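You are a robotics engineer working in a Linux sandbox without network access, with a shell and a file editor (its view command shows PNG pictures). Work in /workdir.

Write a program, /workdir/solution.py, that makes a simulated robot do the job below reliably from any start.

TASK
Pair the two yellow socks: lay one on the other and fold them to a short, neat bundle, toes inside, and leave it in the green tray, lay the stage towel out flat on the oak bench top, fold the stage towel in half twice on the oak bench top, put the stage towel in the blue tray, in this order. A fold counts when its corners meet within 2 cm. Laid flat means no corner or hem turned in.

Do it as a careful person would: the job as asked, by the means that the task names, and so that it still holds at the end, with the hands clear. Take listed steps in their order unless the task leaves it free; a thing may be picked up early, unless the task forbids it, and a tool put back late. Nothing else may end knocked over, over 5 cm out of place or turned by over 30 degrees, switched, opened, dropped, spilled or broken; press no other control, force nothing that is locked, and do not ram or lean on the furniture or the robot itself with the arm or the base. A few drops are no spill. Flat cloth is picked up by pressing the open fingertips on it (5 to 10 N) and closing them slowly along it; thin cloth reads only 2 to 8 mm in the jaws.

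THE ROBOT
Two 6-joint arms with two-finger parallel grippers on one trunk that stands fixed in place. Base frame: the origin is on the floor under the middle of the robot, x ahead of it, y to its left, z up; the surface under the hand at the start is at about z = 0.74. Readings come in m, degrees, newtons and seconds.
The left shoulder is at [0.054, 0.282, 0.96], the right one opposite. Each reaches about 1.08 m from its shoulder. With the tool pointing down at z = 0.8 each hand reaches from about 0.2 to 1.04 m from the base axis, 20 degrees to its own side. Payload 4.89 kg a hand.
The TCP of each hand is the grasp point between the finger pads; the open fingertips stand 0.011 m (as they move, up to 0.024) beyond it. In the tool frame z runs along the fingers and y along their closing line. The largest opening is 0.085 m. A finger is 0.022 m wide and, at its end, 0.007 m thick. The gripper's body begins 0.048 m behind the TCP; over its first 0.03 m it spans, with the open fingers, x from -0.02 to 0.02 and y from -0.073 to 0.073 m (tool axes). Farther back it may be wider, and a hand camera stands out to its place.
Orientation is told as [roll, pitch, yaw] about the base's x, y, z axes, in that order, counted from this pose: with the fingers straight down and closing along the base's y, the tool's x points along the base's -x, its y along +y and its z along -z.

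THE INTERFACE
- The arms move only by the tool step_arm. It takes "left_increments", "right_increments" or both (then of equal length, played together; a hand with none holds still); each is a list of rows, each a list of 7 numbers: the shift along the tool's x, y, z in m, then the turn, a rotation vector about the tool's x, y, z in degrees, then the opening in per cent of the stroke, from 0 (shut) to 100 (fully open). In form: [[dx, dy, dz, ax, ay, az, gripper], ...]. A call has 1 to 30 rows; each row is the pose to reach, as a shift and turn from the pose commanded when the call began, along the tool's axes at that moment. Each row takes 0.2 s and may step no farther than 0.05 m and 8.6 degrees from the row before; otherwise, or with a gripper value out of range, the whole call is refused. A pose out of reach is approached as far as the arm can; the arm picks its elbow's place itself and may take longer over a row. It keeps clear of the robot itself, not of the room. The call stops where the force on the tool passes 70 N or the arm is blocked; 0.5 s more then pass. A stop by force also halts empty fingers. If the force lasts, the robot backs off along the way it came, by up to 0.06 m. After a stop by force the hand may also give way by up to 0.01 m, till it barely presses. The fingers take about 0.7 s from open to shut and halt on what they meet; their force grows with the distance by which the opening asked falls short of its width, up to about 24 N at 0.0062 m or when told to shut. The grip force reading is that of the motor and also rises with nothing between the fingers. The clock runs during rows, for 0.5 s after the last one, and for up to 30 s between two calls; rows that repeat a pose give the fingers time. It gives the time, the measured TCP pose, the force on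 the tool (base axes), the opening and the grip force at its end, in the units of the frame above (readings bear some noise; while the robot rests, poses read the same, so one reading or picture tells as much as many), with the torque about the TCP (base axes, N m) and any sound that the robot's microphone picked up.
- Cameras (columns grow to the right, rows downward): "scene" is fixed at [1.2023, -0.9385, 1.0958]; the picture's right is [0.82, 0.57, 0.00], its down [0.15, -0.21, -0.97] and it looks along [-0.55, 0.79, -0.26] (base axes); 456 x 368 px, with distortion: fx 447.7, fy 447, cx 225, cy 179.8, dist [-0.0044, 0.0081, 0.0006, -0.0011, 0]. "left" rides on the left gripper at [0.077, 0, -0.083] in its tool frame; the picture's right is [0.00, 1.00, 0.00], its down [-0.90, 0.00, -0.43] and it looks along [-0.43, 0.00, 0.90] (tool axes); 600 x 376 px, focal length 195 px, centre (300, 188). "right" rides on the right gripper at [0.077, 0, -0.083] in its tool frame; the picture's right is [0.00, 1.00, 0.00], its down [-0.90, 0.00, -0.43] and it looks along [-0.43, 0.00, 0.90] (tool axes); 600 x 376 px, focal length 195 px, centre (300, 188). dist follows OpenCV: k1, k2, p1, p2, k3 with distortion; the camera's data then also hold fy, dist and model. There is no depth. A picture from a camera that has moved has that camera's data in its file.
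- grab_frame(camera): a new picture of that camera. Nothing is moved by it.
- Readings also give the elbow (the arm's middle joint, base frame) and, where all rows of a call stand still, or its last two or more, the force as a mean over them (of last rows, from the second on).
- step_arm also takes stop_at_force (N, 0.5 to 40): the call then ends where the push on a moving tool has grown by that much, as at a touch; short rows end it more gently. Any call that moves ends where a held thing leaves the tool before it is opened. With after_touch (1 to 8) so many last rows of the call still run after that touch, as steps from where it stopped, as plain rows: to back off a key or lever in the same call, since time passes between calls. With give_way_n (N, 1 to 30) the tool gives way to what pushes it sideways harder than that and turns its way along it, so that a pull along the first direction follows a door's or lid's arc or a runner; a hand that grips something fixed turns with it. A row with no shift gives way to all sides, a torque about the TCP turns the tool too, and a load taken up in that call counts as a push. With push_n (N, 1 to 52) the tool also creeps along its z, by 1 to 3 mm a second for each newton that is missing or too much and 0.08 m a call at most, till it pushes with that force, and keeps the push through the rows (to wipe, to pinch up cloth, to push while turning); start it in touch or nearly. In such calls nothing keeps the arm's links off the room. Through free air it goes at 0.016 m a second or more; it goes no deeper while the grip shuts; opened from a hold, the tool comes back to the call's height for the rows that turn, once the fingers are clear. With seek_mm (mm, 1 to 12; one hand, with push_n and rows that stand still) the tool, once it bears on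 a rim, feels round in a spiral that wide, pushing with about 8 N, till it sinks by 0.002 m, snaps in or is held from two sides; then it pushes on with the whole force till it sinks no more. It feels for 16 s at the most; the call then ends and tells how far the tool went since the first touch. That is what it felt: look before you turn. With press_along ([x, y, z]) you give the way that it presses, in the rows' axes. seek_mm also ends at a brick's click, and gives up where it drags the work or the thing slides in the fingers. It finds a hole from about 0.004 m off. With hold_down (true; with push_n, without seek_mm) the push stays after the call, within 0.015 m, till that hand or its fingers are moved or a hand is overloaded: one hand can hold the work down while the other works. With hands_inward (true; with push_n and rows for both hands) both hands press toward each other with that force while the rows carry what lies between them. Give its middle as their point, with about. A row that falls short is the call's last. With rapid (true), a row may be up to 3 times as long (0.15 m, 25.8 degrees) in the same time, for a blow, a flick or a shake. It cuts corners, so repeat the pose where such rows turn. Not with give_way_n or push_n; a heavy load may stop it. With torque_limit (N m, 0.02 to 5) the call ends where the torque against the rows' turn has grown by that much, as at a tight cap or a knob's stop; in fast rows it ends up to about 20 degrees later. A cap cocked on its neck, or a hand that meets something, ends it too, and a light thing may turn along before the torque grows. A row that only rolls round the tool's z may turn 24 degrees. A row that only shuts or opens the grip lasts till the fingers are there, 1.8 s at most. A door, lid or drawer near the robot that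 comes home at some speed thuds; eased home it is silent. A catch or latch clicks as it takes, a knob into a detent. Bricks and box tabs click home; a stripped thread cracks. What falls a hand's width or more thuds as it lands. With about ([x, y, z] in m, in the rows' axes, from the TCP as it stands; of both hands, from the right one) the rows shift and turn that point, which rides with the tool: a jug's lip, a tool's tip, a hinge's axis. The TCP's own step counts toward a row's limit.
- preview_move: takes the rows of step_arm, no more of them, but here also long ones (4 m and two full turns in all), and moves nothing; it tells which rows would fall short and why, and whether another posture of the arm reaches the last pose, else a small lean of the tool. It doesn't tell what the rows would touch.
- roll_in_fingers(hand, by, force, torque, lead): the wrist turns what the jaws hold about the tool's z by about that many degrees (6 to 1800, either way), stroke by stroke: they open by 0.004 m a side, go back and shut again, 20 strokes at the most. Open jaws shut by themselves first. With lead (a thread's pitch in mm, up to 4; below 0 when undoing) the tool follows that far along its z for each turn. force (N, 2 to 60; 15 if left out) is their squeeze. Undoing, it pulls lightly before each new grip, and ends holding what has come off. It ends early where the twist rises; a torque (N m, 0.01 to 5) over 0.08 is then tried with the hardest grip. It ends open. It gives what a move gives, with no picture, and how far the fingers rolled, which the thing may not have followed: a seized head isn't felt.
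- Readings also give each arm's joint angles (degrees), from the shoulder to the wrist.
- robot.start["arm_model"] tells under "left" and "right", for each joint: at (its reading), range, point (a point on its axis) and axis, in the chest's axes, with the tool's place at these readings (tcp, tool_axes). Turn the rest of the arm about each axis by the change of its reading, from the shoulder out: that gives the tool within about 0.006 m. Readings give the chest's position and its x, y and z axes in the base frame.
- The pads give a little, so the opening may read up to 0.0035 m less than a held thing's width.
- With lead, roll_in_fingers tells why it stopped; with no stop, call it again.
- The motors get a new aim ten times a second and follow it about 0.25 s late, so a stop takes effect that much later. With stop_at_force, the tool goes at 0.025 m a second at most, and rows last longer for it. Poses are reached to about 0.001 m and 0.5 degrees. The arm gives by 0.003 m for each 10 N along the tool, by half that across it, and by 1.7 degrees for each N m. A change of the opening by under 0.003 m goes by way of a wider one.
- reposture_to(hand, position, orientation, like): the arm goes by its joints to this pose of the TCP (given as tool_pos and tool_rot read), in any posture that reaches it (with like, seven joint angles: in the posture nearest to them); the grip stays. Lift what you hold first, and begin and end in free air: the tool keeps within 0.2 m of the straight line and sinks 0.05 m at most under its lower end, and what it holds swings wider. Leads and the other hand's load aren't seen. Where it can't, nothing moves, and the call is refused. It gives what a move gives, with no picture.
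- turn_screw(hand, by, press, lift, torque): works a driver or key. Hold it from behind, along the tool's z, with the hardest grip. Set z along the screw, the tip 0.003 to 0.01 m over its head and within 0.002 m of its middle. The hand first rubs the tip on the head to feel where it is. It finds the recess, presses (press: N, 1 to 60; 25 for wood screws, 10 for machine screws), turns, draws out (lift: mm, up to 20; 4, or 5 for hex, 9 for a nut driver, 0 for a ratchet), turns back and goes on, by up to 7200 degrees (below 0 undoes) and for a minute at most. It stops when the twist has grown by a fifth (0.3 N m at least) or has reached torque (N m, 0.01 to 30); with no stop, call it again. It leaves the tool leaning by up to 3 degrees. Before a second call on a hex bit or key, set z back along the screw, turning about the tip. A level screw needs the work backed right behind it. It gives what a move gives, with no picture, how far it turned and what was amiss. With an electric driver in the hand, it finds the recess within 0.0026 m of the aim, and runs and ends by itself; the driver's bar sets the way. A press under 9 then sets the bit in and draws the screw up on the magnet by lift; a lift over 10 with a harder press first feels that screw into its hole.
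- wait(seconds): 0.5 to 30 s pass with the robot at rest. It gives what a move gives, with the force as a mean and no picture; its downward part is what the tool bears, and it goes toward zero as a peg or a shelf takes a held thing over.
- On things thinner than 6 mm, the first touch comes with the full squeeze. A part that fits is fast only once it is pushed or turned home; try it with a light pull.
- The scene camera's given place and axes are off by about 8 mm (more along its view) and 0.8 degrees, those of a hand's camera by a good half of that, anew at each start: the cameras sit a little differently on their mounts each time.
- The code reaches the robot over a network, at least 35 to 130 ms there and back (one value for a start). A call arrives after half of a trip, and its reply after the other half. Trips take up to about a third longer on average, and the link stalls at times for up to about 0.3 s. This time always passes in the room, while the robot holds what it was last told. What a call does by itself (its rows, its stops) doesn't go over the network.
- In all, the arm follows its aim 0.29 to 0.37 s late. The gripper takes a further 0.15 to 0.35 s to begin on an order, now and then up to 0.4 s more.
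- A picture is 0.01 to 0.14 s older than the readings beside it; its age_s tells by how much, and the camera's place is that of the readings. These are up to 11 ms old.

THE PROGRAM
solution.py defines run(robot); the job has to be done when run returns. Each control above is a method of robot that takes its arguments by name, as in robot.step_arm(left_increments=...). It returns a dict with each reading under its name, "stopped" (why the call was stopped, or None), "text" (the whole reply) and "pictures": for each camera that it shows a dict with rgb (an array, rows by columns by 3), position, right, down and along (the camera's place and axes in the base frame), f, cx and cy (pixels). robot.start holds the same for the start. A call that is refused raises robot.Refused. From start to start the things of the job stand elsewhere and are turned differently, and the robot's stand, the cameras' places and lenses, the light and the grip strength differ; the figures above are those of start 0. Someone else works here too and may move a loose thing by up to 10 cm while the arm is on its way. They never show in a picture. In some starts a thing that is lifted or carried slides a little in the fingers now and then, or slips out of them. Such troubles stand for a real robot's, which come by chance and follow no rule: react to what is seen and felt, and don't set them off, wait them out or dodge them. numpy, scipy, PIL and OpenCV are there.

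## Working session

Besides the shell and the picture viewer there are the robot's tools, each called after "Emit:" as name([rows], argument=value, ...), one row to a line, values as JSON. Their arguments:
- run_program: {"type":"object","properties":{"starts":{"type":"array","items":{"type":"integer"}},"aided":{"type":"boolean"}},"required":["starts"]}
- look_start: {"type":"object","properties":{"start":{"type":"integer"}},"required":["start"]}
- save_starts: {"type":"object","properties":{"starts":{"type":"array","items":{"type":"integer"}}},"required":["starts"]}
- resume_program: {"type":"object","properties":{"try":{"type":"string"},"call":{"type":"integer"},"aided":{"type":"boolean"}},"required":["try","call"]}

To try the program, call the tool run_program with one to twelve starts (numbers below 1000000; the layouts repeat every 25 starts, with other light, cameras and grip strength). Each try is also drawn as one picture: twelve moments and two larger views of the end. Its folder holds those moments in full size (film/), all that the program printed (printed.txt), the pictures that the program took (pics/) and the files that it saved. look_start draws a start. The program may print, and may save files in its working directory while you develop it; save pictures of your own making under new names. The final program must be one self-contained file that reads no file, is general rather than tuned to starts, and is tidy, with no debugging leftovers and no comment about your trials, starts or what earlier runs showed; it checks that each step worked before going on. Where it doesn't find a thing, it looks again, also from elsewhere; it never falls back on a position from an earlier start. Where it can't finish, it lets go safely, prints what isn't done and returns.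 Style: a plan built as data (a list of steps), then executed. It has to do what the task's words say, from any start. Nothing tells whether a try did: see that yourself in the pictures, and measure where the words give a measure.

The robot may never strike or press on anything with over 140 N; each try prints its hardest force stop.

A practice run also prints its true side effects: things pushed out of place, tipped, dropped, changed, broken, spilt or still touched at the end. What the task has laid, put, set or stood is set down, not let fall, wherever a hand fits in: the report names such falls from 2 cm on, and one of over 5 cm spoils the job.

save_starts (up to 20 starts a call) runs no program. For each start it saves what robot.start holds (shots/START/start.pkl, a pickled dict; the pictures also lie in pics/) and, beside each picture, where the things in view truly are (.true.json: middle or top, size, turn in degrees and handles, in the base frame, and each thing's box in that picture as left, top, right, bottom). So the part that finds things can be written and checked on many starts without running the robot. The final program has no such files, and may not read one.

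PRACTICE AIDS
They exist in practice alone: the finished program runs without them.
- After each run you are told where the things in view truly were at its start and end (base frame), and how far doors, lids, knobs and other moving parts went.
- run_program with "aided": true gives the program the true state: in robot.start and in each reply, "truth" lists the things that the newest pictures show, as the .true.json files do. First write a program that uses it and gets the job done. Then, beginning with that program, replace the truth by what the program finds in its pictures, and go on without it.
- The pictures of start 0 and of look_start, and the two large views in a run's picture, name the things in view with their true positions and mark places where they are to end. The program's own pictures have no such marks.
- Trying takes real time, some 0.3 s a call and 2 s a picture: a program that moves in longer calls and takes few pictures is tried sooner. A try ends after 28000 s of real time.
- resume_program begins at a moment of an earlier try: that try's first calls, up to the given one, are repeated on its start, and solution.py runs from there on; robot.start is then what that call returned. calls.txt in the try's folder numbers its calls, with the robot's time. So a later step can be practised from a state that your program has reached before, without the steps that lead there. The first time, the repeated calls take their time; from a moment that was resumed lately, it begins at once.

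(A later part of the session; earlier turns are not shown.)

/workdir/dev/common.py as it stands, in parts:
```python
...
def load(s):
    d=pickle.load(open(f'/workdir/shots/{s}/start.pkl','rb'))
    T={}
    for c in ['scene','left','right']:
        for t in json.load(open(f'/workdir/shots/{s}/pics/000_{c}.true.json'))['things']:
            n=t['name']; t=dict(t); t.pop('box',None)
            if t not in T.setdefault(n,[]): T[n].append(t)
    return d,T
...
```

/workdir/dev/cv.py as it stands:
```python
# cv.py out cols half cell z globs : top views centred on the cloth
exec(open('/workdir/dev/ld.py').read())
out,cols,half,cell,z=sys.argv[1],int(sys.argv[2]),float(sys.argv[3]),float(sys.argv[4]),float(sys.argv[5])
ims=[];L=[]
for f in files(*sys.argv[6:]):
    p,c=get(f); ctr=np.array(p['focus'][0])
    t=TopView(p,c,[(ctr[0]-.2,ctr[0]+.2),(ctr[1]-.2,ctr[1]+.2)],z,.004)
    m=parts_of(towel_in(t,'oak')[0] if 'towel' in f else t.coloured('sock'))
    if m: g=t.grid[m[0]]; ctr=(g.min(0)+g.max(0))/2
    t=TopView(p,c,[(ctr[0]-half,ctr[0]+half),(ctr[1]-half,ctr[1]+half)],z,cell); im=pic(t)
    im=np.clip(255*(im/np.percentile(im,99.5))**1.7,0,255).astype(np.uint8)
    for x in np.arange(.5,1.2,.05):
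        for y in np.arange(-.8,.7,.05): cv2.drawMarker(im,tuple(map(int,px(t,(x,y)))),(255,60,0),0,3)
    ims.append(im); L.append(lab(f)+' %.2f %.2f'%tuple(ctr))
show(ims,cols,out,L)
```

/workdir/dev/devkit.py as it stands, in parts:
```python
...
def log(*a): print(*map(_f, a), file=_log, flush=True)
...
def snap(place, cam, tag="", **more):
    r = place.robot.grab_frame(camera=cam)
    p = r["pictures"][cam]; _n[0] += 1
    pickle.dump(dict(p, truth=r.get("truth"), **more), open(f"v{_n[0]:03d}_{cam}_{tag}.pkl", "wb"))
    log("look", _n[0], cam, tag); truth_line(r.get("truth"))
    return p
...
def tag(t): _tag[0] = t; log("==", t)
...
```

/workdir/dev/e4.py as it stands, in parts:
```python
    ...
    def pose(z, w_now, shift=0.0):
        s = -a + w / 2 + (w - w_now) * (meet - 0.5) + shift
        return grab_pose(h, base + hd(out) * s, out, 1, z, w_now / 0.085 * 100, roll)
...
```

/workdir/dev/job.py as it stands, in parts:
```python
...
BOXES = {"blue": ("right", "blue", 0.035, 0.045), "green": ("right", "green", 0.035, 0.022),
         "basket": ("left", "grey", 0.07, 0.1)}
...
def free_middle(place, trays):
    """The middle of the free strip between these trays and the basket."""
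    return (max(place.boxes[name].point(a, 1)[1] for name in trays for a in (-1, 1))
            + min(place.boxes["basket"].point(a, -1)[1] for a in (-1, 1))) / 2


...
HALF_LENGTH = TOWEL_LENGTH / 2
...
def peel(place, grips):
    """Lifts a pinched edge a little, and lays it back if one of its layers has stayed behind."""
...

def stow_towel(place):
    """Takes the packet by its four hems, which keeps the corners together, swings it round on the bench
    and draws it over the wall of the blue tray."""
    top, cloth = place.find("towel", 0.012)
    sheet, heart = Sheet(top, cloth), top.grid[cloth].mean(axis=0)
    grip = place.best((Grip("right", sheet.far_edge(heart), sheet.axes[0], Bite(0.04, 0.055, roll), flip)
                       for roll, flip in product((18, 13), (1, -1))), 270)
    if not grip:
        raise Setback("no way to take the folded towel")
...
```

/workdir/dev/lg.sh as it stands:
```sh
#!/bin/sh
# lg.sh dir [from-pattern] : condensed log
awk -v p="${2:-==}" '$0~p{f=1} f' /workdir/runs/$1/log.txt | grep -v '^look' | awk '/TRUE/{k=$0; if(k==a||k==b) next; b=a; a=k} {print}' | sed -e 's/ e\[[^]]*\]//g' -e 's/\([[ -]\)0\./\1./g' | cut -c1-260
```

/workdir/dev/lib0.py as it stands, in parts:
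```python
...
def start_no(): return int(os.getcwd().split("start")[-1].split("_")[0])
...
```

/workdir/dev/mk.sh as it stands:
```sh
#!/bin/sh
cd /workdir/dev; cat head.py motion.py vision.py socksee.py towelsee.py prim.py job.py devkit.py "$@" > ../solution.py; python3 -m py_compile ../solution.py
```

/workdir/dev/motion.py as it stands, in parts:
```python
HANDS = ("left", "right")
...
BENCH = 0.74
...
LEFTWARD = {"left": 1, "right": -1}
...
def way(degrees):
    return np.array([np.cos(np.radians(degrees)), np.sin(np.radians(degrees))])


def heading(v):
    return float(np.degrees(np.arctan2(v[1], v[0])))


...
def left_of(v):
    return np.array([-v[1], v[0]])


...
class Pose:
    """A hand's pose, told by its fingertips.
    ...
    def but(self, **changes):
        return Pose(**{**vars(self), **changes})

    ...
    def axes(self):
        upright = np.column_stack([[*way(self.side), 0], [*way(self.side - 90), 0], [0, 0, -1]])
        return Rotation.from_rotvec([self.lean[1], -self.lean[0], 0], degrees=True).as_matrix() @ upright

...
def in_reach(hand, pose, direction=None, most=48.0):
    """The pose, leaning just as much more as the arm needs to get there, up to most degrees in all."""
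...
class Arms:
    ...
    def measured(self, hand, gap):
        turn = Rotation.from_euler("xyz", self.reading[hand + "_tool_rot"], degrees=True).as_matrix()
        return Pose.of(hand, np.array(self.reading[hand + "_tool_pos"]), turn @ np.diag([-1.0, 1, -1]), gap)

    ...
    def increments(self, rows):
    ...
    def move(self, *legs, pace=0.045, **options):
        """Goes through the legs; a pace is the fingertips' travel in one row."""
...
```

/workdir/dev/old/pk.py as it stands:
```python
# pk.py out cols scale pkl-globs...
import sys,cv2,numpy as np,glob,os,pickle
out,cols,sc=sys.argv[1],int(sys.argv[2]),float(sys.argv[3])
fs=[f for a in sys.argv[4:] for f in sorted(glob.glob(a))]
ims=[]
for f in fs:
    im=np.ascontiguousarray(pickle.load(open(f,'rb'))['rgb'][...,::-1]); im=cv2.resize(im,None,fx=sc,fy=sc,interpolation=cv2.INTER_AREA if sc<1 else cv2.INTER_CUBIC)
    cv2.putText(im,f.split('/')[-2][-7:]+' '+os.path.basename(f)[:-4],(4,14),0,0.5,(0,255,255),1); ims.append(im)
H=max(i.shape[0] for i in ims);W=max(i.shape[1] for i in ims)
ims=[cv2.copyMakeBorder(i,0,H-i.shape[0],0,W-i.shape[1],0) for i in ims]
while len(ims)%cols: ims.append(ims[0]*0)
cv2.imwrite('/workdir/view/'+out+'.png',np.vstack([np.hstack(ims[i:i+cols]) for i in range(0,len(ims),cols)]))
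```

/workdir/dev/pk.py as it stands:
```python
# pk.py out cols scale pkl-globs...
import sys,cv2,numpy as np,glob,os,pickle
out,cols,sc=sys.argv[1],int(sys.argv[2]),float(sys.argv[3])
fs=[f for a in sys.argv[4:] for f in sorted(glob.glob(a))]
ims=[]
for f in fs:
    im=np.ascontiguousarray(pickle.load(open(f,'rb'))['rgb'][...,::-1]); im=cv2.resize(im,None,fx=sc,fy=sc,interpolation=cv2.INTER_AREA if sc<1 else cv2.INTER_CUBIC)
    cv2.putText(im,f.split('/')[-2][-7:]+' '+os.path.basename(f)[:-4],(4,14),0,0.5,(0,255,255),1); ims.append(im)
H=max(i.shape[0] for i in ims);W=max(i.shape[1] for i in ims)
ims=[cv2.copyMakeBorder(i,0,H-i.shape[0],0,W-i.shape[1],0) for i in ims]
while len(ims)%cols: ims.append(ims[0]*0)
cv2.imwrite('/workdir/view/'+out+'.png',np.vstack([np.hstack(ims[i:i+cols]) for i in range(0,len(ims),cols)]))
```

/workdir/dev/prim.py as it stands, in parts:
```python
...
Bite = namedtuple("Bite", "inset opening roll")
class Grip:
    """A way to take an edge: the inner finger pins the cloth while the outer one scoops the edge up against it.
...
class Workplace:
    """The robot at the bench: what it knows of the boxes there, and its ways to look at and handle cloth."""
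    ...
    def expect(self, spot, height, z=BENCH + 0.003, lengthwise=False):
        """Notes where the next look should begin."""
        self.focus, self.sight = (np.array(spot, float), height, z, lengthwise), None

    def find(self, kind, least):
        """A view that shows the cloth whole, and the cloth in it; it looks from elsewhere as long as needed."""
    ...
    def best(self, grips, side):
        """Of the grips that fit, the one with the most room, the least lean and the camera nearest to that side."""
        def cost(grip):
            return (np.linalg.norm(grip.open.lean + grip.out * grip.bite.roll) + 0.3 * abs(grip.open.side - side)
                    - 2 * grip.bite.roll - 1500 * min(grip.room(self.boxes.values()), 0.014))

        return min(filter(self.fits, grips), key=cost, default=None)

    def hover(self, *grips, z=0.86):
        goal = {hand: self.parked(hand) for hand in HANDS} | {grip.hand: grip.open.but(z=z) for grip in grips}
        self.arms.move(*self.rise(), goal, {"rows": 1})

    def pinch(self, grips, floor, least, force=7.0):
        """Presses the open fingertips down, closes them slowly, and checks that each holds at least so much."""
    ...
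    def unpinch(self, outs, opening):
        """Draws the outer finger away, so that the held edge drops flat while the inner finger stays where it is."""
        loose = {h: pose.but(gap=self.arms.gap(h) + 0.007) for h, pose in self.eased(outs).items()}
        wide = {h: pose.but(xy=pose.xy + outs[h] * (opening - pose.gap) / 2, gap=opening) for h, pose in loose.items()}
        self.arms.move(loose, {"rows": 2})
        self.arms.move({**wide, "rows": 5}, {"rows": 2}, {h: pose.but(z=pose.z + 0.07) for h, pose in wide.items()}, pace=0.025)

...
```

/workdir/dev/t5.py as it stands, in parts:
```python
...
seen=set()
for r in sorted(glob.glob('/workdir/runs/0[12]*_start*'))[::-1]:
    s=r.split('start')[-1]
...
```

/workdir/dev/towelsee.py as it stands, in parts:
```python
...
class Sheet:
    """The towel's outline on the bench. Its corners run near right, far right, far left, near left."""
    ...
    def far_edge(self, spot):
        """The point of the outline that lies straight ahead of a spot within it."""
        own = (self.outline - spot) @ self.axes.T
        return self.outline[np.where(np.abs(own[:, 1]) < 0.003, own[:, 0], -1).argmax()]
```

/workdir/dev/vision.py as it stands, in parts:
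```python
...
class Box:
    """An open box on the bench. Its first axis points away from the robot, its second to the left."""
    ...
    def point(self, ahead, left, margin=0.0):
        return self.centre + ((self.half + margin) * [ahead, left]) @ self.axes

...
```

```bash
cd /workdir/dev; cat > stub.py <<'E'
# stub.py runs... : writes xs.py with what the program knew in those runs (for resumed experiments)
import sys,glob,pickle,ast,re
K={}
for r in [d for a in sys.argv[1:] for d in sorted(glob.glob('/workdir/runs/'+a))]:
    L=open(r+'/log.txt').read().split('\n')
    line=[l for l in L if l.startswith("{'")][0]; i=line.index('} ')+1
    boxes=ast.literal_eval(line[:i]); front=float([l for l in L if l.startswith('front')][0].split()[1])
    cams={}
    for h in ('left','right'):
        p=pickle.load(open(sorted(glob.glob(r+f'/v*_{h}_*.pkl'))[-1],'rb')); cams[h]=(p['shift'].tolist(),p['oak'].tolist())
    K[int(r.split('start')[-1])]=(boxes,front,cams)
open('/workdir/dev/xs.py','w').write('\nKNOWN = '+repr(K)+'''
def known(robot):
    place = Workplace(robot); boxes, place.front, cams = KNOWN[start_no()]
    for n, (c, s, a) in boxes.items():
        A = np.array([way(a), way(a + 90)])
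        place.boxes[n] = Box([c + (np.array(s) / 2 * q) @ A for q in ((1, 1), (1, -1), (-1, -1), (-1, 1))], BOXES[n][2])
    for h, (s, o) in cams.items(): place.cameras[h].shift, place.cameras[h].oak = np.array(s), np.array(o)
    place.middle = free_middle(place, ("blue", "green"))
    for h in HANDS:
        if place.arms.pose[h].gap < 0.002: place.arms.pose[h].gap = 0.0
    return place
''')
E
python3 stub.py '024_start*'; cat > x3.py <<'E'

def film(place, t):
    c = place.cameras["left"]
    snap(place, "left", "f_" + t + "_towel", shift=c.shift, oak=c.oak, focus=place.focus); snap(place, "scene", "s_" + t)

def main(robot):
    place = known(robot); tag("stow_towel")
    place.expect((0.72, place.middle + 0.06), 0.33, BENCH + 0.012)
    top, cloth = place.find("towel", 0.012)
    sheet, heart = Sheet(top, cloth), top.grid[cloth].mean(axis=0)
    grip = place.best((Grip("right", sheet.far_edge(heart), sheet.axes[0], Bite(0.04, 0.055, roll), flip)
                       for roll, flip in product((18, 13), (1, -1))), 270)
    tray = place.boxes["blue"]
    place.hover(grip)
    place.pinch([grip], BENCH + 0.002, 0.003)
    peel(place, [grip])
    place.arms.move({"left": Pose((0.7, heart[1] + 0.2), 0.93, 180, (0, -25))}); film(place, "0")
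    inward, wall = -tray.axes[1], tray.point(0, 1)
    first, last, lean = heading(grip.out), heading(inward), grip.shut.lean @ left_of(grip.out)
    def held(xy, height, turn):
        return {"right": Pose(xy, BENCH + height, grip.shut.side + turn - first, way(turn + 90) * lean)}
    pivots = np.linspace(grip.shut.xy - grip.out * 0.11, (tray.centre[0], heart[1] - 0.07), 7)
    P = [held(pivot + way(turn) * 0.105, 0.055, turn) for pivot, turn in zip(pivots, np.linspace(first, last, 7))]
    place.arms.move(*P[:4], pace=0.02); film(place, "1")
    place.arms.move(*P[4:], pace=0.02); film(place, "2")
    end = tray.centre + inward * (HALF_LENGTH / 2 - grip.bite.inset)
    path = ((wall - inward * 0.04, 0.075), (wall + inward * 0.07, 0.075), (wall + inward * 0.14, 0.06), (end - inward * 0.015, 0.04), (end, 0.024))
    for i, (xy, height) in enumerate(path):
        place.arms.move({**held(xy, height, last), "left": Pose((0.68, xy[1] + 0.36), 0.9, 180, (0, -30))}, pace=0.02); film(place, str(i + 3))
    place.unpinch({"right": inward}, grip.bite.inset + 0.017)
    place.expect(tray.centre, 0.28, BENCH + 0.019); place.find("towel", 0.012)
E
./mk.sh xs.py x3.py
```

```text
(no output)
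```

Emit:
resume_program(try="024_start111", call=113)

```text
start 111: the program ran to its end; ended at 253 s after 36 calls; force stops 0; side effects: none; picture: runs/025_start111/film.png
truly, at the start (base frame, m): green tray inside top [0.928, -0.416, 0.744], turned -95.0 degrees; yellow sock middle [0.89, -0.068, 0.742]; yellow sock middle [0.681, -0.061, 0.743]; stage towel middle [0.809, 0.352, 0.768]; oak bench top top [0.949, -0.2, 0.74], turned -90.0 degrees; blue tray inside top [0.691, -0.509, 0.744], turned -91.0 degrees; grey basket middle [0.833, 0.34, 0.775], turned -89.0 degrees; blue tray middle [0.691, -0.509, 0.757], turned -91.0 degrees; green tray middle [0.928, -0.416, 0.757], turned -95.0 degrees
truly, at the end (base frame, m): green tray inside top [0.928, -0.416, 0.744], turned -95.0 degrees; yellow sock middle [0.939, -0.421, 0.759]; yellow sock middle [0.939, -0.42, 0.759]; stage towel middle [0.694, -0.489, 0.756]; oak bench top top [0.949, -0.2, 0.74], turned -90.0 degrees; blue tray inside top [0.691, -0.509, 0.744], turned -91.0 degrees; blue tray middle [0.691, -0.509, 0.757], turned -91.0 degrees; green tray middle [0.928, -0.416, 0.757], turned -95.0 degrees; grey basket middle [0.833, 0.34, 0.775], turned -89.0 degrees
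```

```bash
cd /workdir/dev; ls ../runs/025_start111; python3 pk.py a 3 0.75 '../runs/025_start111/*_f_*'; python3 pk.py b 4 0.75 '../runs/025_start111/*_s_*'
```

```text
calls.txt
film
film.png
log.txt
pics
printed.txt
solution.py
v001_right_stow_towel.pkl
v002_right_stow_towel.pkl
v003_left_f_0_towel.pkl
v004_scene_s_0.pkl
v005_left_f_1_towel.pkl
v006_scene_s_1.pkl
v007_left_f_2_towel.pkl
v008_scene_s_2.pkl
v009_left_f_3_towel.pkl
v010_scene_s_3.pkl
v011_left_f_4_towel.pkl
v012_scene_s_4.pkl
v013_left_f_5_towel.pkl
v014_scene_s_5.pkl
v015_left_f_6_towel.pkl
v016_scene_s_6.pkl
v017_left_f_7_towel.pkl
v018_scene_s_7.pkl
v019_right_stow_towel.pkl
```

View /workdir/view/a.png

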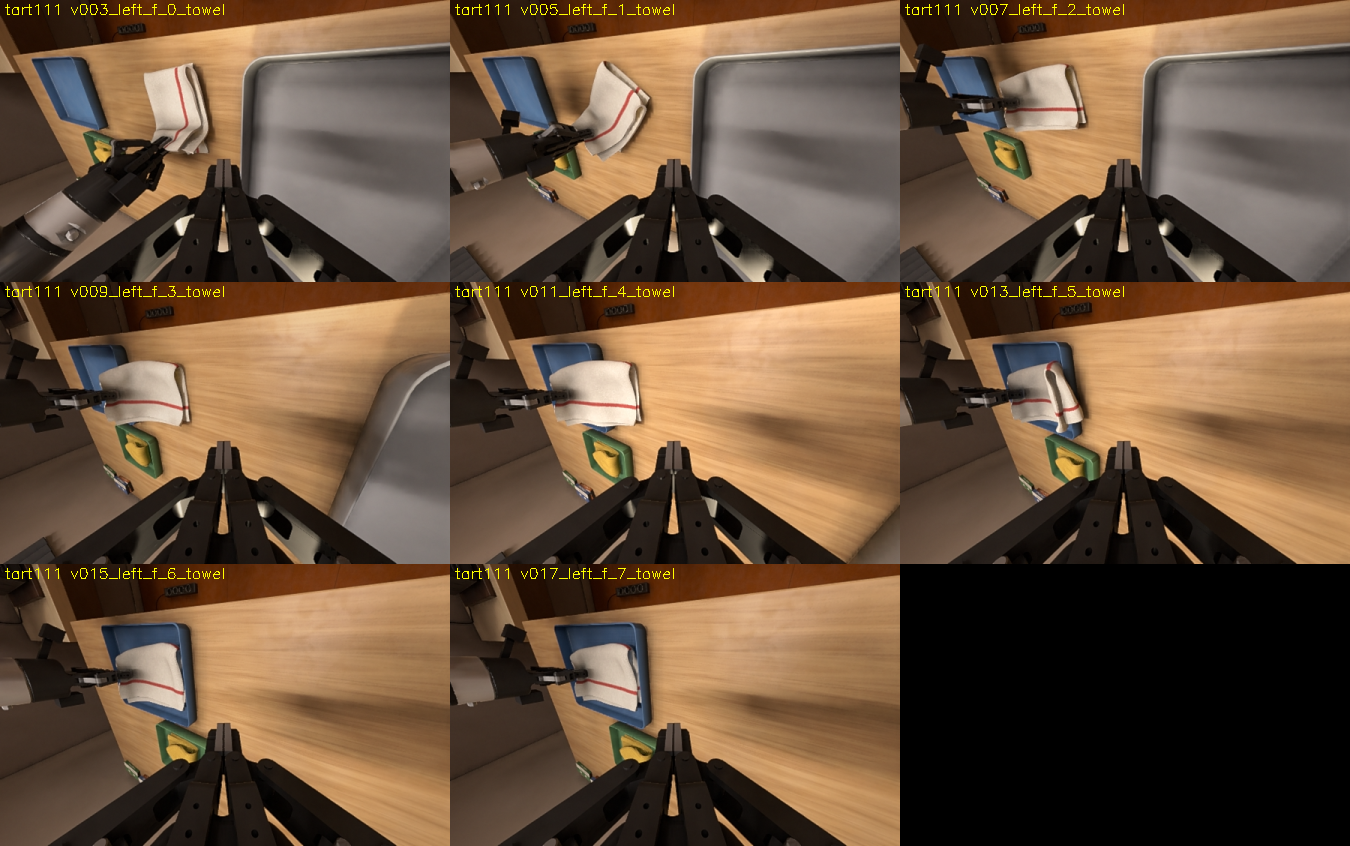

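View /workdir/view/b.png

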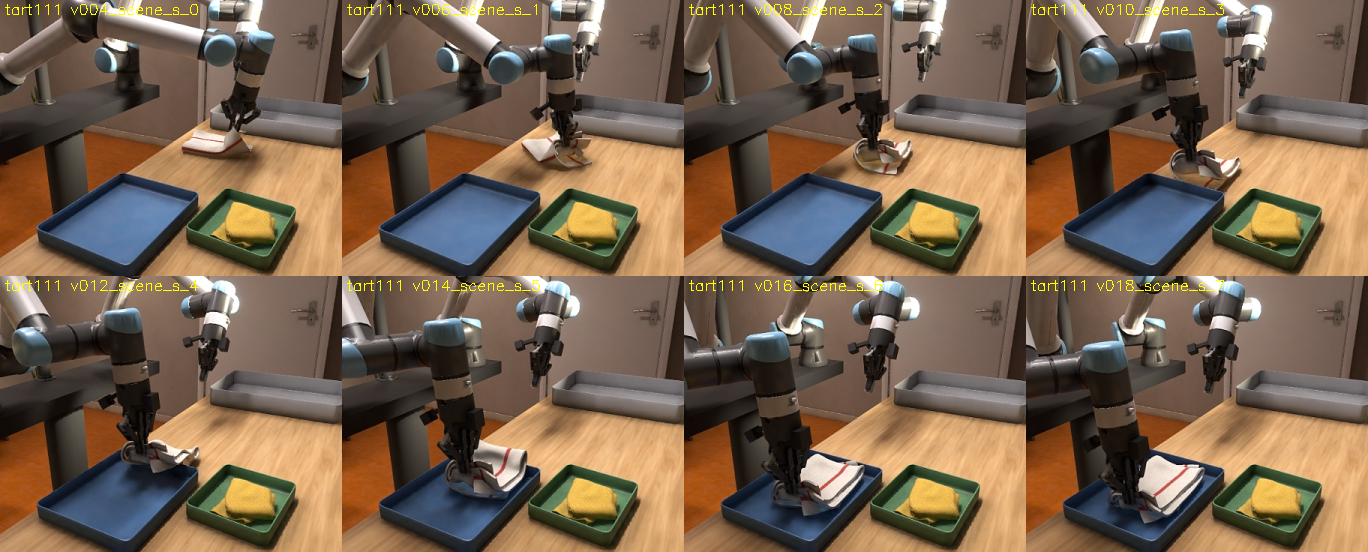

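```bash
cd /workdir/dev; cat > zm.py <<'E'
# zm.py out cols scale half globs : crops around the towel
import sys,cv2,numpy as np,glob,os,pickle
out,cols,sc,half=sys.argv[1],int(sys.argv[2]),float(sys.argv[3]),int(sys.argv[4])
ims=[]
for f in [f for a in sys.argv[5:] for f in sorted(glob.glob('/workdir/runs/'+a))]:
    rgb=pickle.load(open(f,'rb'))['rgb']; r,g,b=np.moveaxis(rgb.astype(float)+8,-1,0)
    m=(r/g>1.45)&(g/b<1.18)&(r>110)
    if 'scene' in f: m[:165]=0
    ys,xs=np.nonzero(m); cy,cx=(int(np.median(ys)),int(np.median(xs))) if len(ys) else (180,250)
    im=cv2.copyMakeBorder(np.ascontiguousarray(rgb[...,::-1]),half,half,half,half,0)[cy:cy+2*half,cx:cx+2*half]
    im=cv2.resize(im,None,fx=sc,fy=sc,interpolation=cv2.INTER_CUBIC)
    cv2.putText(im,f.split('/')[-2][:3]+' '+os.path.basename(f)[:-4],(4,14),0,0.5,(0,255,255),1); ims.append(im)
while len(ims)%cols: ims.append(ims[0]*0)
cv2.imwrite('/workdir/view/'+out+'.png',np.vstack([np.hstack(ims[i:i+cols]) for i in range(0,len(ims),cols)]))
E
python3 zm.py a 4 2.2 75 '025_start111/*_f_[4567]*' '025_start111/*_s_[4567]*' '025_start111/v019*'
```

```text
(no output)
```

View /workdir/view/a.png

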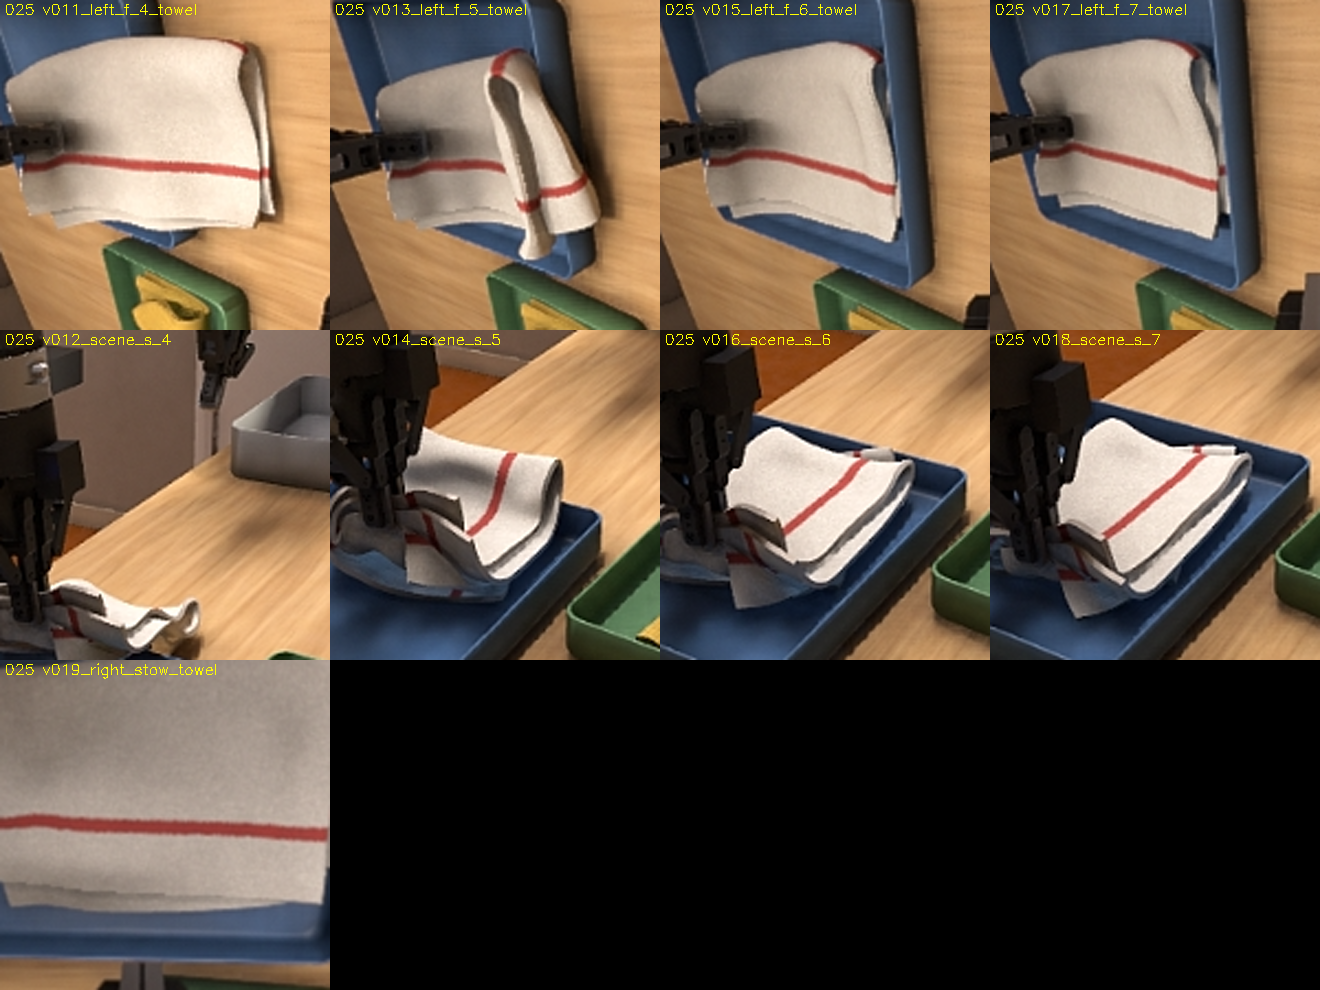

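```bash
cd /workdir/dev; python3 - <<'E'
s=open('x3.py').read()
a=s.index('    place.arms.move({"left": Pose((0.7')
s=s[:a]+'''    inward, wall = -tray.axes[1], tray.point(0, 1)
    first, last, lean = heading(grip.out), heading(inward), grip.shut.lean @ left_of(grip.out)
    def held(xy, height, turn, back=0.0):
        return {"right": Pose(xy, BENCH + height, grip.shut.side + turn - first, way(turn + 90) * lean - way(turn) * back)}
    pivots = np.linspace(grip.shut.xy - grip.out * 0.11, (tray.centre[0], heart[1] - 0.07), 7)
    P = [held(pivot + way(turn) * 0.105, 0.055, turn, BACK0) for pivot, turn in zip(pivots, np.linspace(first, last, 7))]
    place.arms.move(*P, pace=0.02)
    end = 2 * tray.half[1] - 0.07
    for i, (d, height, back) in enumerate(PATH):
        xy = wall + inward * (d if i < len(PATH) - 2 else end + d)
        place.arms.move({**held(xy, height, last, back), "left": Pose((0.68, xy[1] + 0.33), 0.9, 180, (0, -30))}, pace=0.02)
        if i > 0: film(place, str(i))
    place.unpinch({"right": inward}, grip.bite.inset + 0.017)
    place.expect(tray.centre, 0.28, BENCH + 0.019); place.find("towel", 0.012)
'''
open('x3.py','w').write(s)
E
cat > xp.py <<'E'
BACK0 = 15
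PATH = ((-0.04, 0.075, 30), (0.03, 0.1, 30), (0.09, 0.135, 30), (0.14, 0.135, 30), (-0.03, 0.075, 25), (0, 0.024, 10))
E
./mk.sh xs.py x3.py xp.py
```

```text
(no output)
```

Emit:
resume_program(try="024_start111", call=113)

```text
start 111: the program crashed; ended at 234 s after 11 calls; force stops 0; side effects: none; picture: runs/026_start111/film.png
truly, at the start (base frame, m): green tray inside top [0.928, -0.416, 0.744], turned -95.0 degrees; yellow sock middle [0.89, -0.068, 0.742]; yellow sock middle [0.681, -0.061, 0.743]; stage towel middle [0.809, 0.352, 0.768]; oak bench top top [0.949, -0.2, 0.74], turned -90.0 degrees; blue tray inside top [0.691, -0.509, 0.744], turned -91.0 degrees; grey basket middle [0.833, 0.34, 0.775], turned -89.0 degrees; blue tray middle [0.691, -0.509, 0.757], turned -91.0 degrees; green tray middle [0.928, -0.416, 0.757], turned -95.0 degrees
truly, at the end (base frame, m): green tray inside top [0.928, -0.416, 0.744], turned -95.0 degrees; yellow sock middle [0.939, -0.421, 0.759]; yellow sock middle [0.939, -0.42, 0.759]; stage towel middle [0.724, -0.011, 0.753]; oak bench top top [0.949, -0.2, 0.74], turned -90.0 degrees; blue tray inside top [0.691, -0.509, 0.744], turned -91.0 degrees; grey basket middle [0.833, 0.34, 0.775], turned -89.0 degrees; teal t-shirt middle [1.214, 0.132, 0.788]; green tray middle [0.928, -0.416, 0.757], turned -95.0 degrees
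Traceback (most recent call last):
  File "solution.py", line 1450, in run
    globals().get("main", _run)(robot)
    ~~~~~~~~~~~~~~~~~~~~~~~~~~~^^^^^^^
  File "solution.py", line 1478, in main
    peel(place, [grip])
    ~~~~^^^^^^^^^^^^^^^
  File "solution.py", line 1243, in peel
    raise Setback("a layer has stayed behind")
<run_path>.Setback: a layer has stayed behind
```

```bash
cd /workdir/dev; R=$(ls ../runs | tail -1); echo $R; python3 zm.py a 5 1.7 80 "$R/*_f_*" "$R/*_s_*"; python3 cv.py b 4 .16 .001 .758 "$R:stow_towel" "025_start111:stow_towel"
```

```text
026_start111Traceback (most recent call last):
  File "/workdir/dev/zm.py", line 14, in <module>
    cv2.imwrite('/workdir/view/'+out+'.png',np.vstack([np.hstack(ims[i:i+cols]) for i in range(0,len(ims),cols)]))
                                            ~~~~~~~~~^^^^^^^^^^^^^^^^^^^^^^^^^^^^^^^^^^^^^^^^^^^^^^^^^^^^^^^^^^^^
    return _nx.concatenate(arrs, 0, dtype=dtype, casting=casting)
           ~~~~~~~~~~~~~~~^^^^^^^^^^^^^^^^^^^^^^^^^^^^^^^^^^^^^^^
ValueError: need at least one array to concatenate
```

View /workdir/view/a.png

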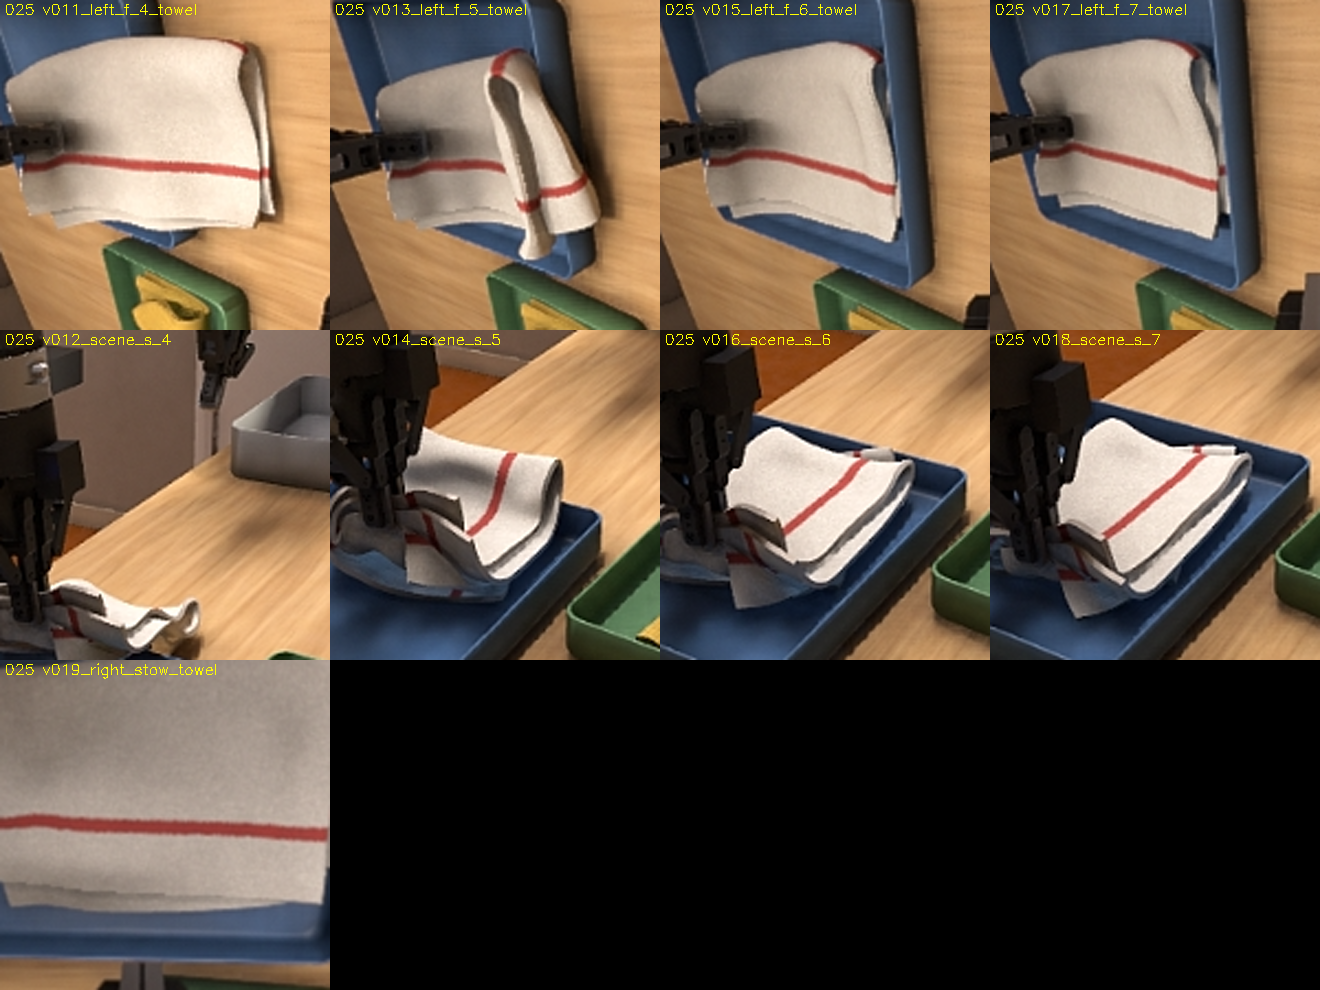

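View /workdir/view/b.png

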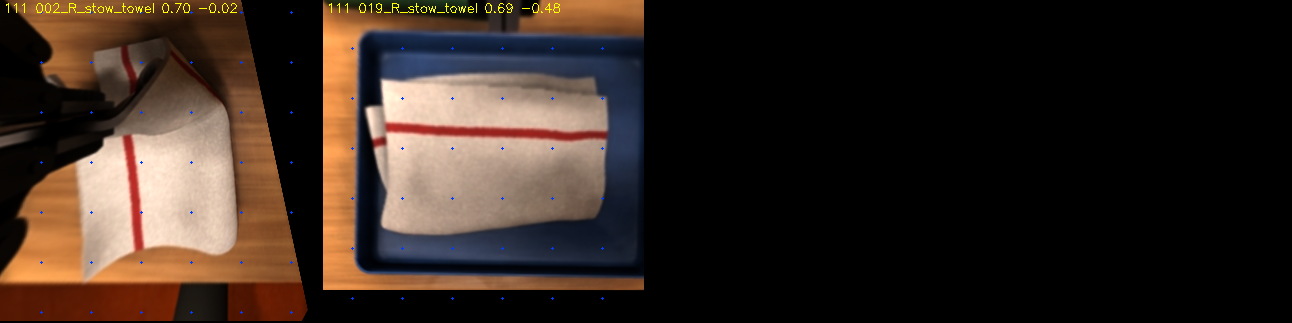

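```bash
cd /workdir/dev; ./lg.sh 026_start111 | sed -e 's/l: .* r: /r: /' | cut -c1-200; ./lg.sh 025_start111 | sed -e 's/l: .* r: /r: /' | cut -c1-200 | head -10; cat > x4.py <<'E'

def film(place, t):
    c = place.cameras["left"]
    snap(place, "left", "f_" + t + "_towel", shift=c.shift, oak=c.oak, focus=place.focus); snap(place, "scene", "s_" + t)

def main(robot):
    place = known(robot); tag("stow_towel")
    arms = place.arms; p = arms.pose["right"] = arms.measured("right", 0.0); tray = place.boxes["blue"]
    out = way(p.side - 270); shut = p.but(xy=p.xy + out * 0.035); heart = shut.xy - out * 0.08
    place.expect(heart, 0.3)
    inward, wall = -tray.axes[1], tray.point(0, 1)
    first, last, lean = heading(out), heading(inward), shut.lean @ left_of(out)
    def held(xy, height, turn, back=0.0):
        return {"right": Pose(xy, BENCH + height, shut.side + turn - first, way(turn + 90) * lean - way(turn) * back)}
    pivots = np.linspace(shut.xy - out * 0.11, (tray.centre[0], heart[1] - 0.07), 7)
    P = [held(pivot + way(turn) * 0.105, 0.055, turn, BACK0) for pivot, turn in zip(pivots, np.linspace(first, last, 7))]
    place.arms.move(*P, pace=0.02)
    end = 2 * tray.half[1] - 0.07
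    for i, (d, height, back) in enumerate(PATH):
        xy = wall + inward * (d if i < len(PATH) - 2 else end + d)
        place.arms.move({**held(xy, height, last, back), "left": Pose((0.68, xy[1] + 0.33), 0.9, 180, (0, -30))}, pace=0.02)
        if i > 0: film(place, str(i))
    place.unpinch({"right": inward}, 0.057)
    place.expect(tray.centre, 0.28, BENCH + 0.019); place.find("towel", 0.012)
E
./mk.sh xs.py x4.py xp.py
```

```text
== stow_towel
[217.7 +4] n2   r: [.744, -.01, .97] s180 l[.0, .0] F[.7, .7, .3] gap .0
find towel [.72, -.01] .33 area .035 cut .0
[221.3 +5] n14   r: [.816, .006, .86] s279 l[-11.0, 8.0] F[.4, -.9, -.1] gap 55.1
[222.9 +3] n4   r: [.816, .006, .745] s279 l[-14.0, 6.0] F[-.7, .2, .2] gap 55.1
[225.8 +12] n11 {'push_n': 7.0}  r: [.797, .003, .745] s279 l[-14.0, 6.0] F[-1.4, 2.7, 10.1] gap 8.9
[227.0 +5] n2   r: [.797, .003, .757] s279 l[-14.0, 6.0] F[-.8, .7, 1.3] gap 7.5
[228.7 +5] n5   r: [.761, -.003, .805] s279 l[-14.0, 6.0] F[-.4, -.6, .4] gap 7.5
peel right 68 112
[230.1 +5] n3   r: [.796, .003, .76] s279 l[-14.0, 6.0] F[-.2, -.3, .9] gap 7.5
[231.4 +3] n3   r: [.796, .003, .76] s279 l[-14.0, 6.0] F[.3, .2, .2] gap 15.0
[234.2 +4] n10   r: [.818, .007, .83] s279 l[-12.0, 7.0] F[-.8, .1, .6] gap 60.1
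== stow_towel
[217.7 +736] n2   r: [.744, -.01, .97] s180 l[.0, .0] F[.7, .7, .3] gap .0
find towel [.72, -.01] .33 area .035 cut .0
[221.4 +5] n14   r: [.816, .006, .86] s278 l[-11.0, 7.0] F[.4, -.9, .0] gap 55.1
[222.9 +4] n4   r: [.816, .006, .745] s278 l[-14.0, 6.0] F[-.7, .3, .1] gap 55.1
[225.8 +12] n11 {'push_n': 7.0}  r: [.797, .004, .745] s278 l[-14.0, 6.0] F[-.9, 2.2, 9.3] gap 8.9
[227.0 +5] n2   r: [.797, .004, .757] s278 l[-14.0, 6.0] F[-.7, .9, 1.6] gap 7.9
[228.7 +7] n5   r: [.761, -.001, .805] s278 l[-14.0, 6.0] F[-.3, -.6, .4] gap 7.7
peel right 0 111
[230.8 +10] n6   l: [.7, .192, .93] s180 l[.0, -25.0] F[-.1, -.1, -.1] gap .0
```

Emit:
resume_program(try="024_start111", call=122)

```text
start 111: the program ran to its end; ended at 255 s after 21 calls; force stops 0; side effects: none; picture: runs/027_start111/film.png
truly, at the start (base frame, m): green tray inside top [0.928, -0.416, 0.744], turned -95.0 degrees; yellow sock middle [0.89, -0.068, 0.742]; yellow sock middle [0.681, -0.061, 0.743]; stage towel middle [0.809, 0.352, 0.768]; oak bench top top [0.949, -0.2, 0.74], turned -90.0 degrees; blue tray inside top [0.691, -0.509, 0.744], turned -91.0 degrees; grey basket middle [0.833, 0.34, 0.775], turned -89.0 degrees; blue tray middle [0.691, -0.509, 0.757], turned -91.0 degrees; green tray middle [0.928, -0.416, 0.757], turned -95.0 degrees
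truly, at the end (base frame, m): green tray inside top [0.928, -0.416, 0.744], turned -95.0 degrees; yellow sock middle [0.939, -0.421, 0.759]; yellow sock middle [0.939, -0.42, 0.759]; stage towel middle [0.689, -0.505, 0.757]; oak bench top top [0.949, -0.2, 0.74], turned -90.0 degrees; blue tray inside top [0.691, -0.509, 0.744], turned -91.0 degrees; blue tray middle [0.691, -0.509, 0.757], turned -91.0 degrees; green tray middle [0.928, -0.416, 0.757], turned -95.0 degrees; grey basket middle [0.833, 0.34, 0.775], turned -89.0 degrees
```

```bash
cd /workdir/dev; cat > last.sh <<'E'
#!/bin/sh
cd /workdir/dev; R=$(ls ../runs | tail -1); echo $R; python3 zm.py a 5 1.6 80 "$R/*_f_*" "$R/*_s_*"; python3 cv.py b 1 .16 .001 .758 "$R:stow_towel"
python3 - <<'P'
import cv2,numpy as np
a,b=cv2.imread('/workdir/view/a.png'),cv2.imread('/workdir/view/b.png')
cv2.imwrite('/workdir/view/a.png',np.vstack([a,cv2.copyMakeBorder(b,0,0,0,a.shape[1]-b.shape[1],0)]))
P
E
chmod +x last.sh; ./last.sh
```

```text
027_start111
```

View /workdir/view/a.png

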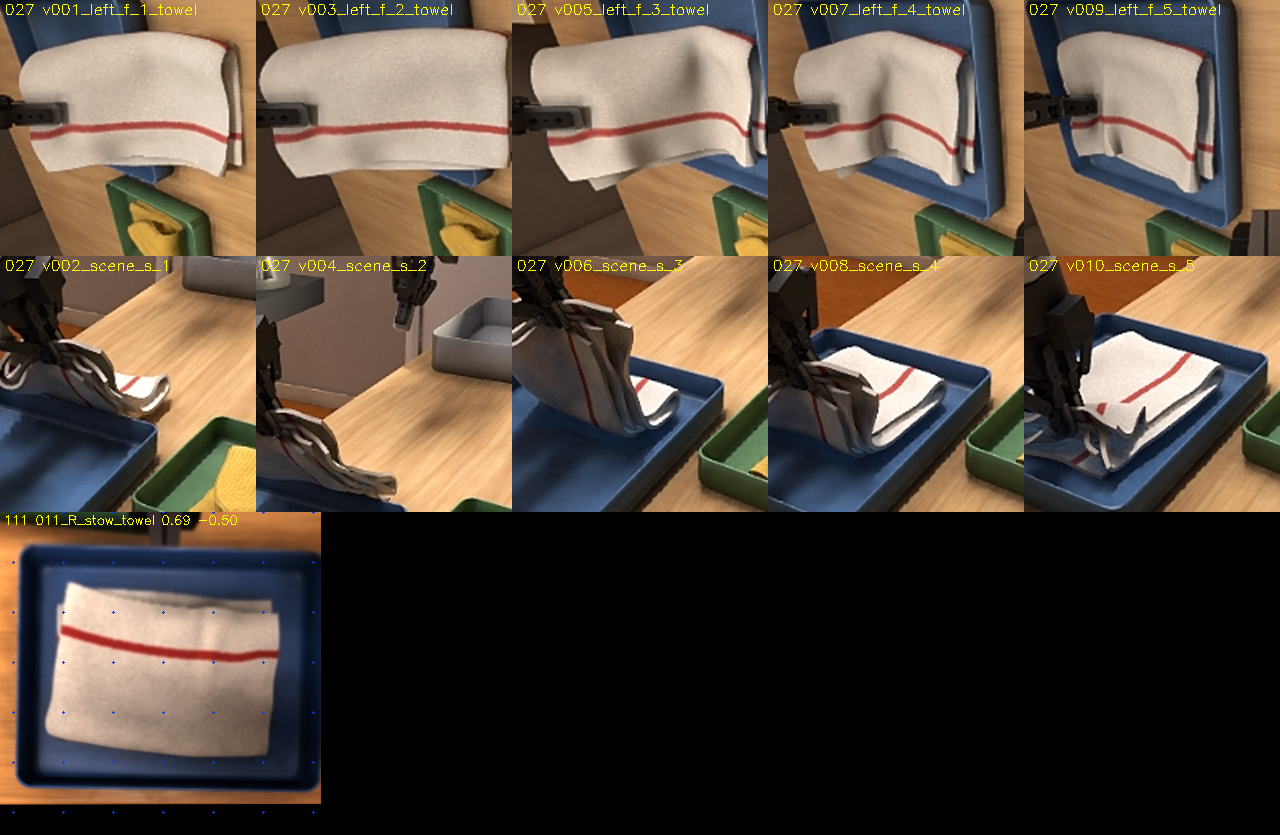

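```bash
cd /workdir/dev; cat > x5.py <<'E'

def main(robot):
    import re
    place = Workplace(robot); A = place.arms
    A.move({"left": Pose((0.6, 0.1), 0.92), "right": Pose((0.9, -0.35), 0.92)})
    def preview(*legs):
        rows = [{h: in_reach(h, leg[h]) for h in HANDS} for leg in legs]
        t = robot.preview_move(**A.increments(rows))["text"]
        m = re.findall(r"row (\d+): ([^;]*?); short by ([\d.]+) m", t)
        log(t[:400].replace("\n", " | "))
        return " ".join(f"{'X' if 'other arm' in w else 'r'}{r}:{float(d)*1000:.0f}" for r, w, d in m) or ("?" if "short" in t else ".")
    for c in (-0.2, -0.15, -0.08, -0.02, 0.03):
        out = []
        for nod, roll in ((0, 6), (10, 6), (20, 6), (0, 0), (10, 0)):
            def at(y, z, roll, gap=0.0):
                return {h: in_reach(h, Pose((x, c + y), z, 180, (n, roll), gap), way(0), 44) for h, x, n in (("left", 0.605, nod), ("right", 0.985, 0))}
            P = [at(-0.145, 0.85, roll, 0.04), at(-0.145, 0.745, roll, 0.04), at(-0.165, 0.776, 0), at(-0.09, 0.83, 0), at(-0.03, 0.86, 0), at(0.09, 0.76, 0), at(0.11, 0.76, 0, 0.05), at(0.11, 0.83, 0, 0.05)]
            out.append(preview(*P))
        print(c, out, [int(np.linalg.norm(p["right"].lean)) for p in P])
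    for y in (-0.16, -0.05, 0.06):
        out = []
        for nod in (0, 8, 16):
            def at(x, z, gap=0.0):
                return {h: Pose((x, y + 0.05 * LEFTWARD[h]), z, 180 - 90 * LEFTWARD[h], (0, -nod * LEFTWARD[h]), gap) for h in HANDS}
            out.append(preview(at(0.58, 0.85, 0.04), at(0.58, 0.745, 0.04), at(0.43, 0.79), at(0.63, 0.92), at(0.82, 0.76, 0.05)))
        print("fold2", y, out)
E
./mk.sh x5.py
```

```text
(no output)
```

Emit:
run_program(starts=[0], aided=true)

```text
start 0: the program ran to its end; ended at 8 s after 35 calls; force stops 0; side effects: none; picture: runs/028_start0/film.png
truly, at the start (base frame, m): green tray inside top [0.943, -0.358, 0.744], turned -87.0 degrees; yellow sock middle [0.729, 0.008, 0.742]; yellow sock middle [0.891, 0.009, 0.743]; stage towel middle [0.809, 0.403, 0.768]; oak bench top top [0.949, -0.15, 0.74], turned -90.0 degrees; blue tray inside top [0.711, -0.433, 0.744], turned -89.0 degrees; grey basket middle [0.832, 0.406, 0.775], turned -94.0 degrees
truly, at the end (base frame, m): green tray inside top [0.943, -0.358, 0.744], turned -87.0 degrees; yellow sock middle [0.729, 0.008, 0.742]; yellow sock middle [0.891, 0.009, 0.743]; stage towel middle [0.809, 0.403, 0.768]; oak bench top top [0.949, -0.15, 0.74], turned -90.0 degrees; blue tray inside top [0.711, -0.433, 0.744], turned -89.0 degrees; green tray middle [0.943, -0.358, 0.757], turned -87.0 degrees; blue tray middle [0.711, -0.433, 0.757], turned -89.0 degrees; grey basket middle [0.832, 0.406, 0.775], turned -94.0 degrees
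-0.2 ['X1:153 X1:29', 'X1:153 X1:29', 'X1:153 X1:29', 'X1:103', 'X1:103'] [5, 2, 3, 6, 9, 14, 16, 18]
-0.15 ['X1:77 X1:20', 'X1:82 X1:24', 'X1:109 X1:25', 'X1:39 X1:11', 'X1:71 X1:19'] [6, 4, 4, 8, 12, 19, 22, 23]
-0.08 ['X1:8 X3:25', 'X1:39 X1:21', 'X1:67 X1:20', 'X2:80 X2:59', 'X1:29 X1:12'] [9, 6, 6, 11, 17, 29, 33, 33]
-0.02 ['.', 'X1:9 X3:25', 'X1:34 X1:9', '.', 'X3:30'] [12, 10, 9, 16, 22, 43, 44, 44]
0.03 ['r6:18', 'r6:18', 'X1:8 X2:88', 'r6:18', 'r6:18'] [16, 14, 12, 20, 29, 44, 44, 44]
fold2 -0.16 ['.', '.', '.']
fold2 -0.05 ['.', '.', '.']
fold2 0.06 ['.', '.', '.']
```

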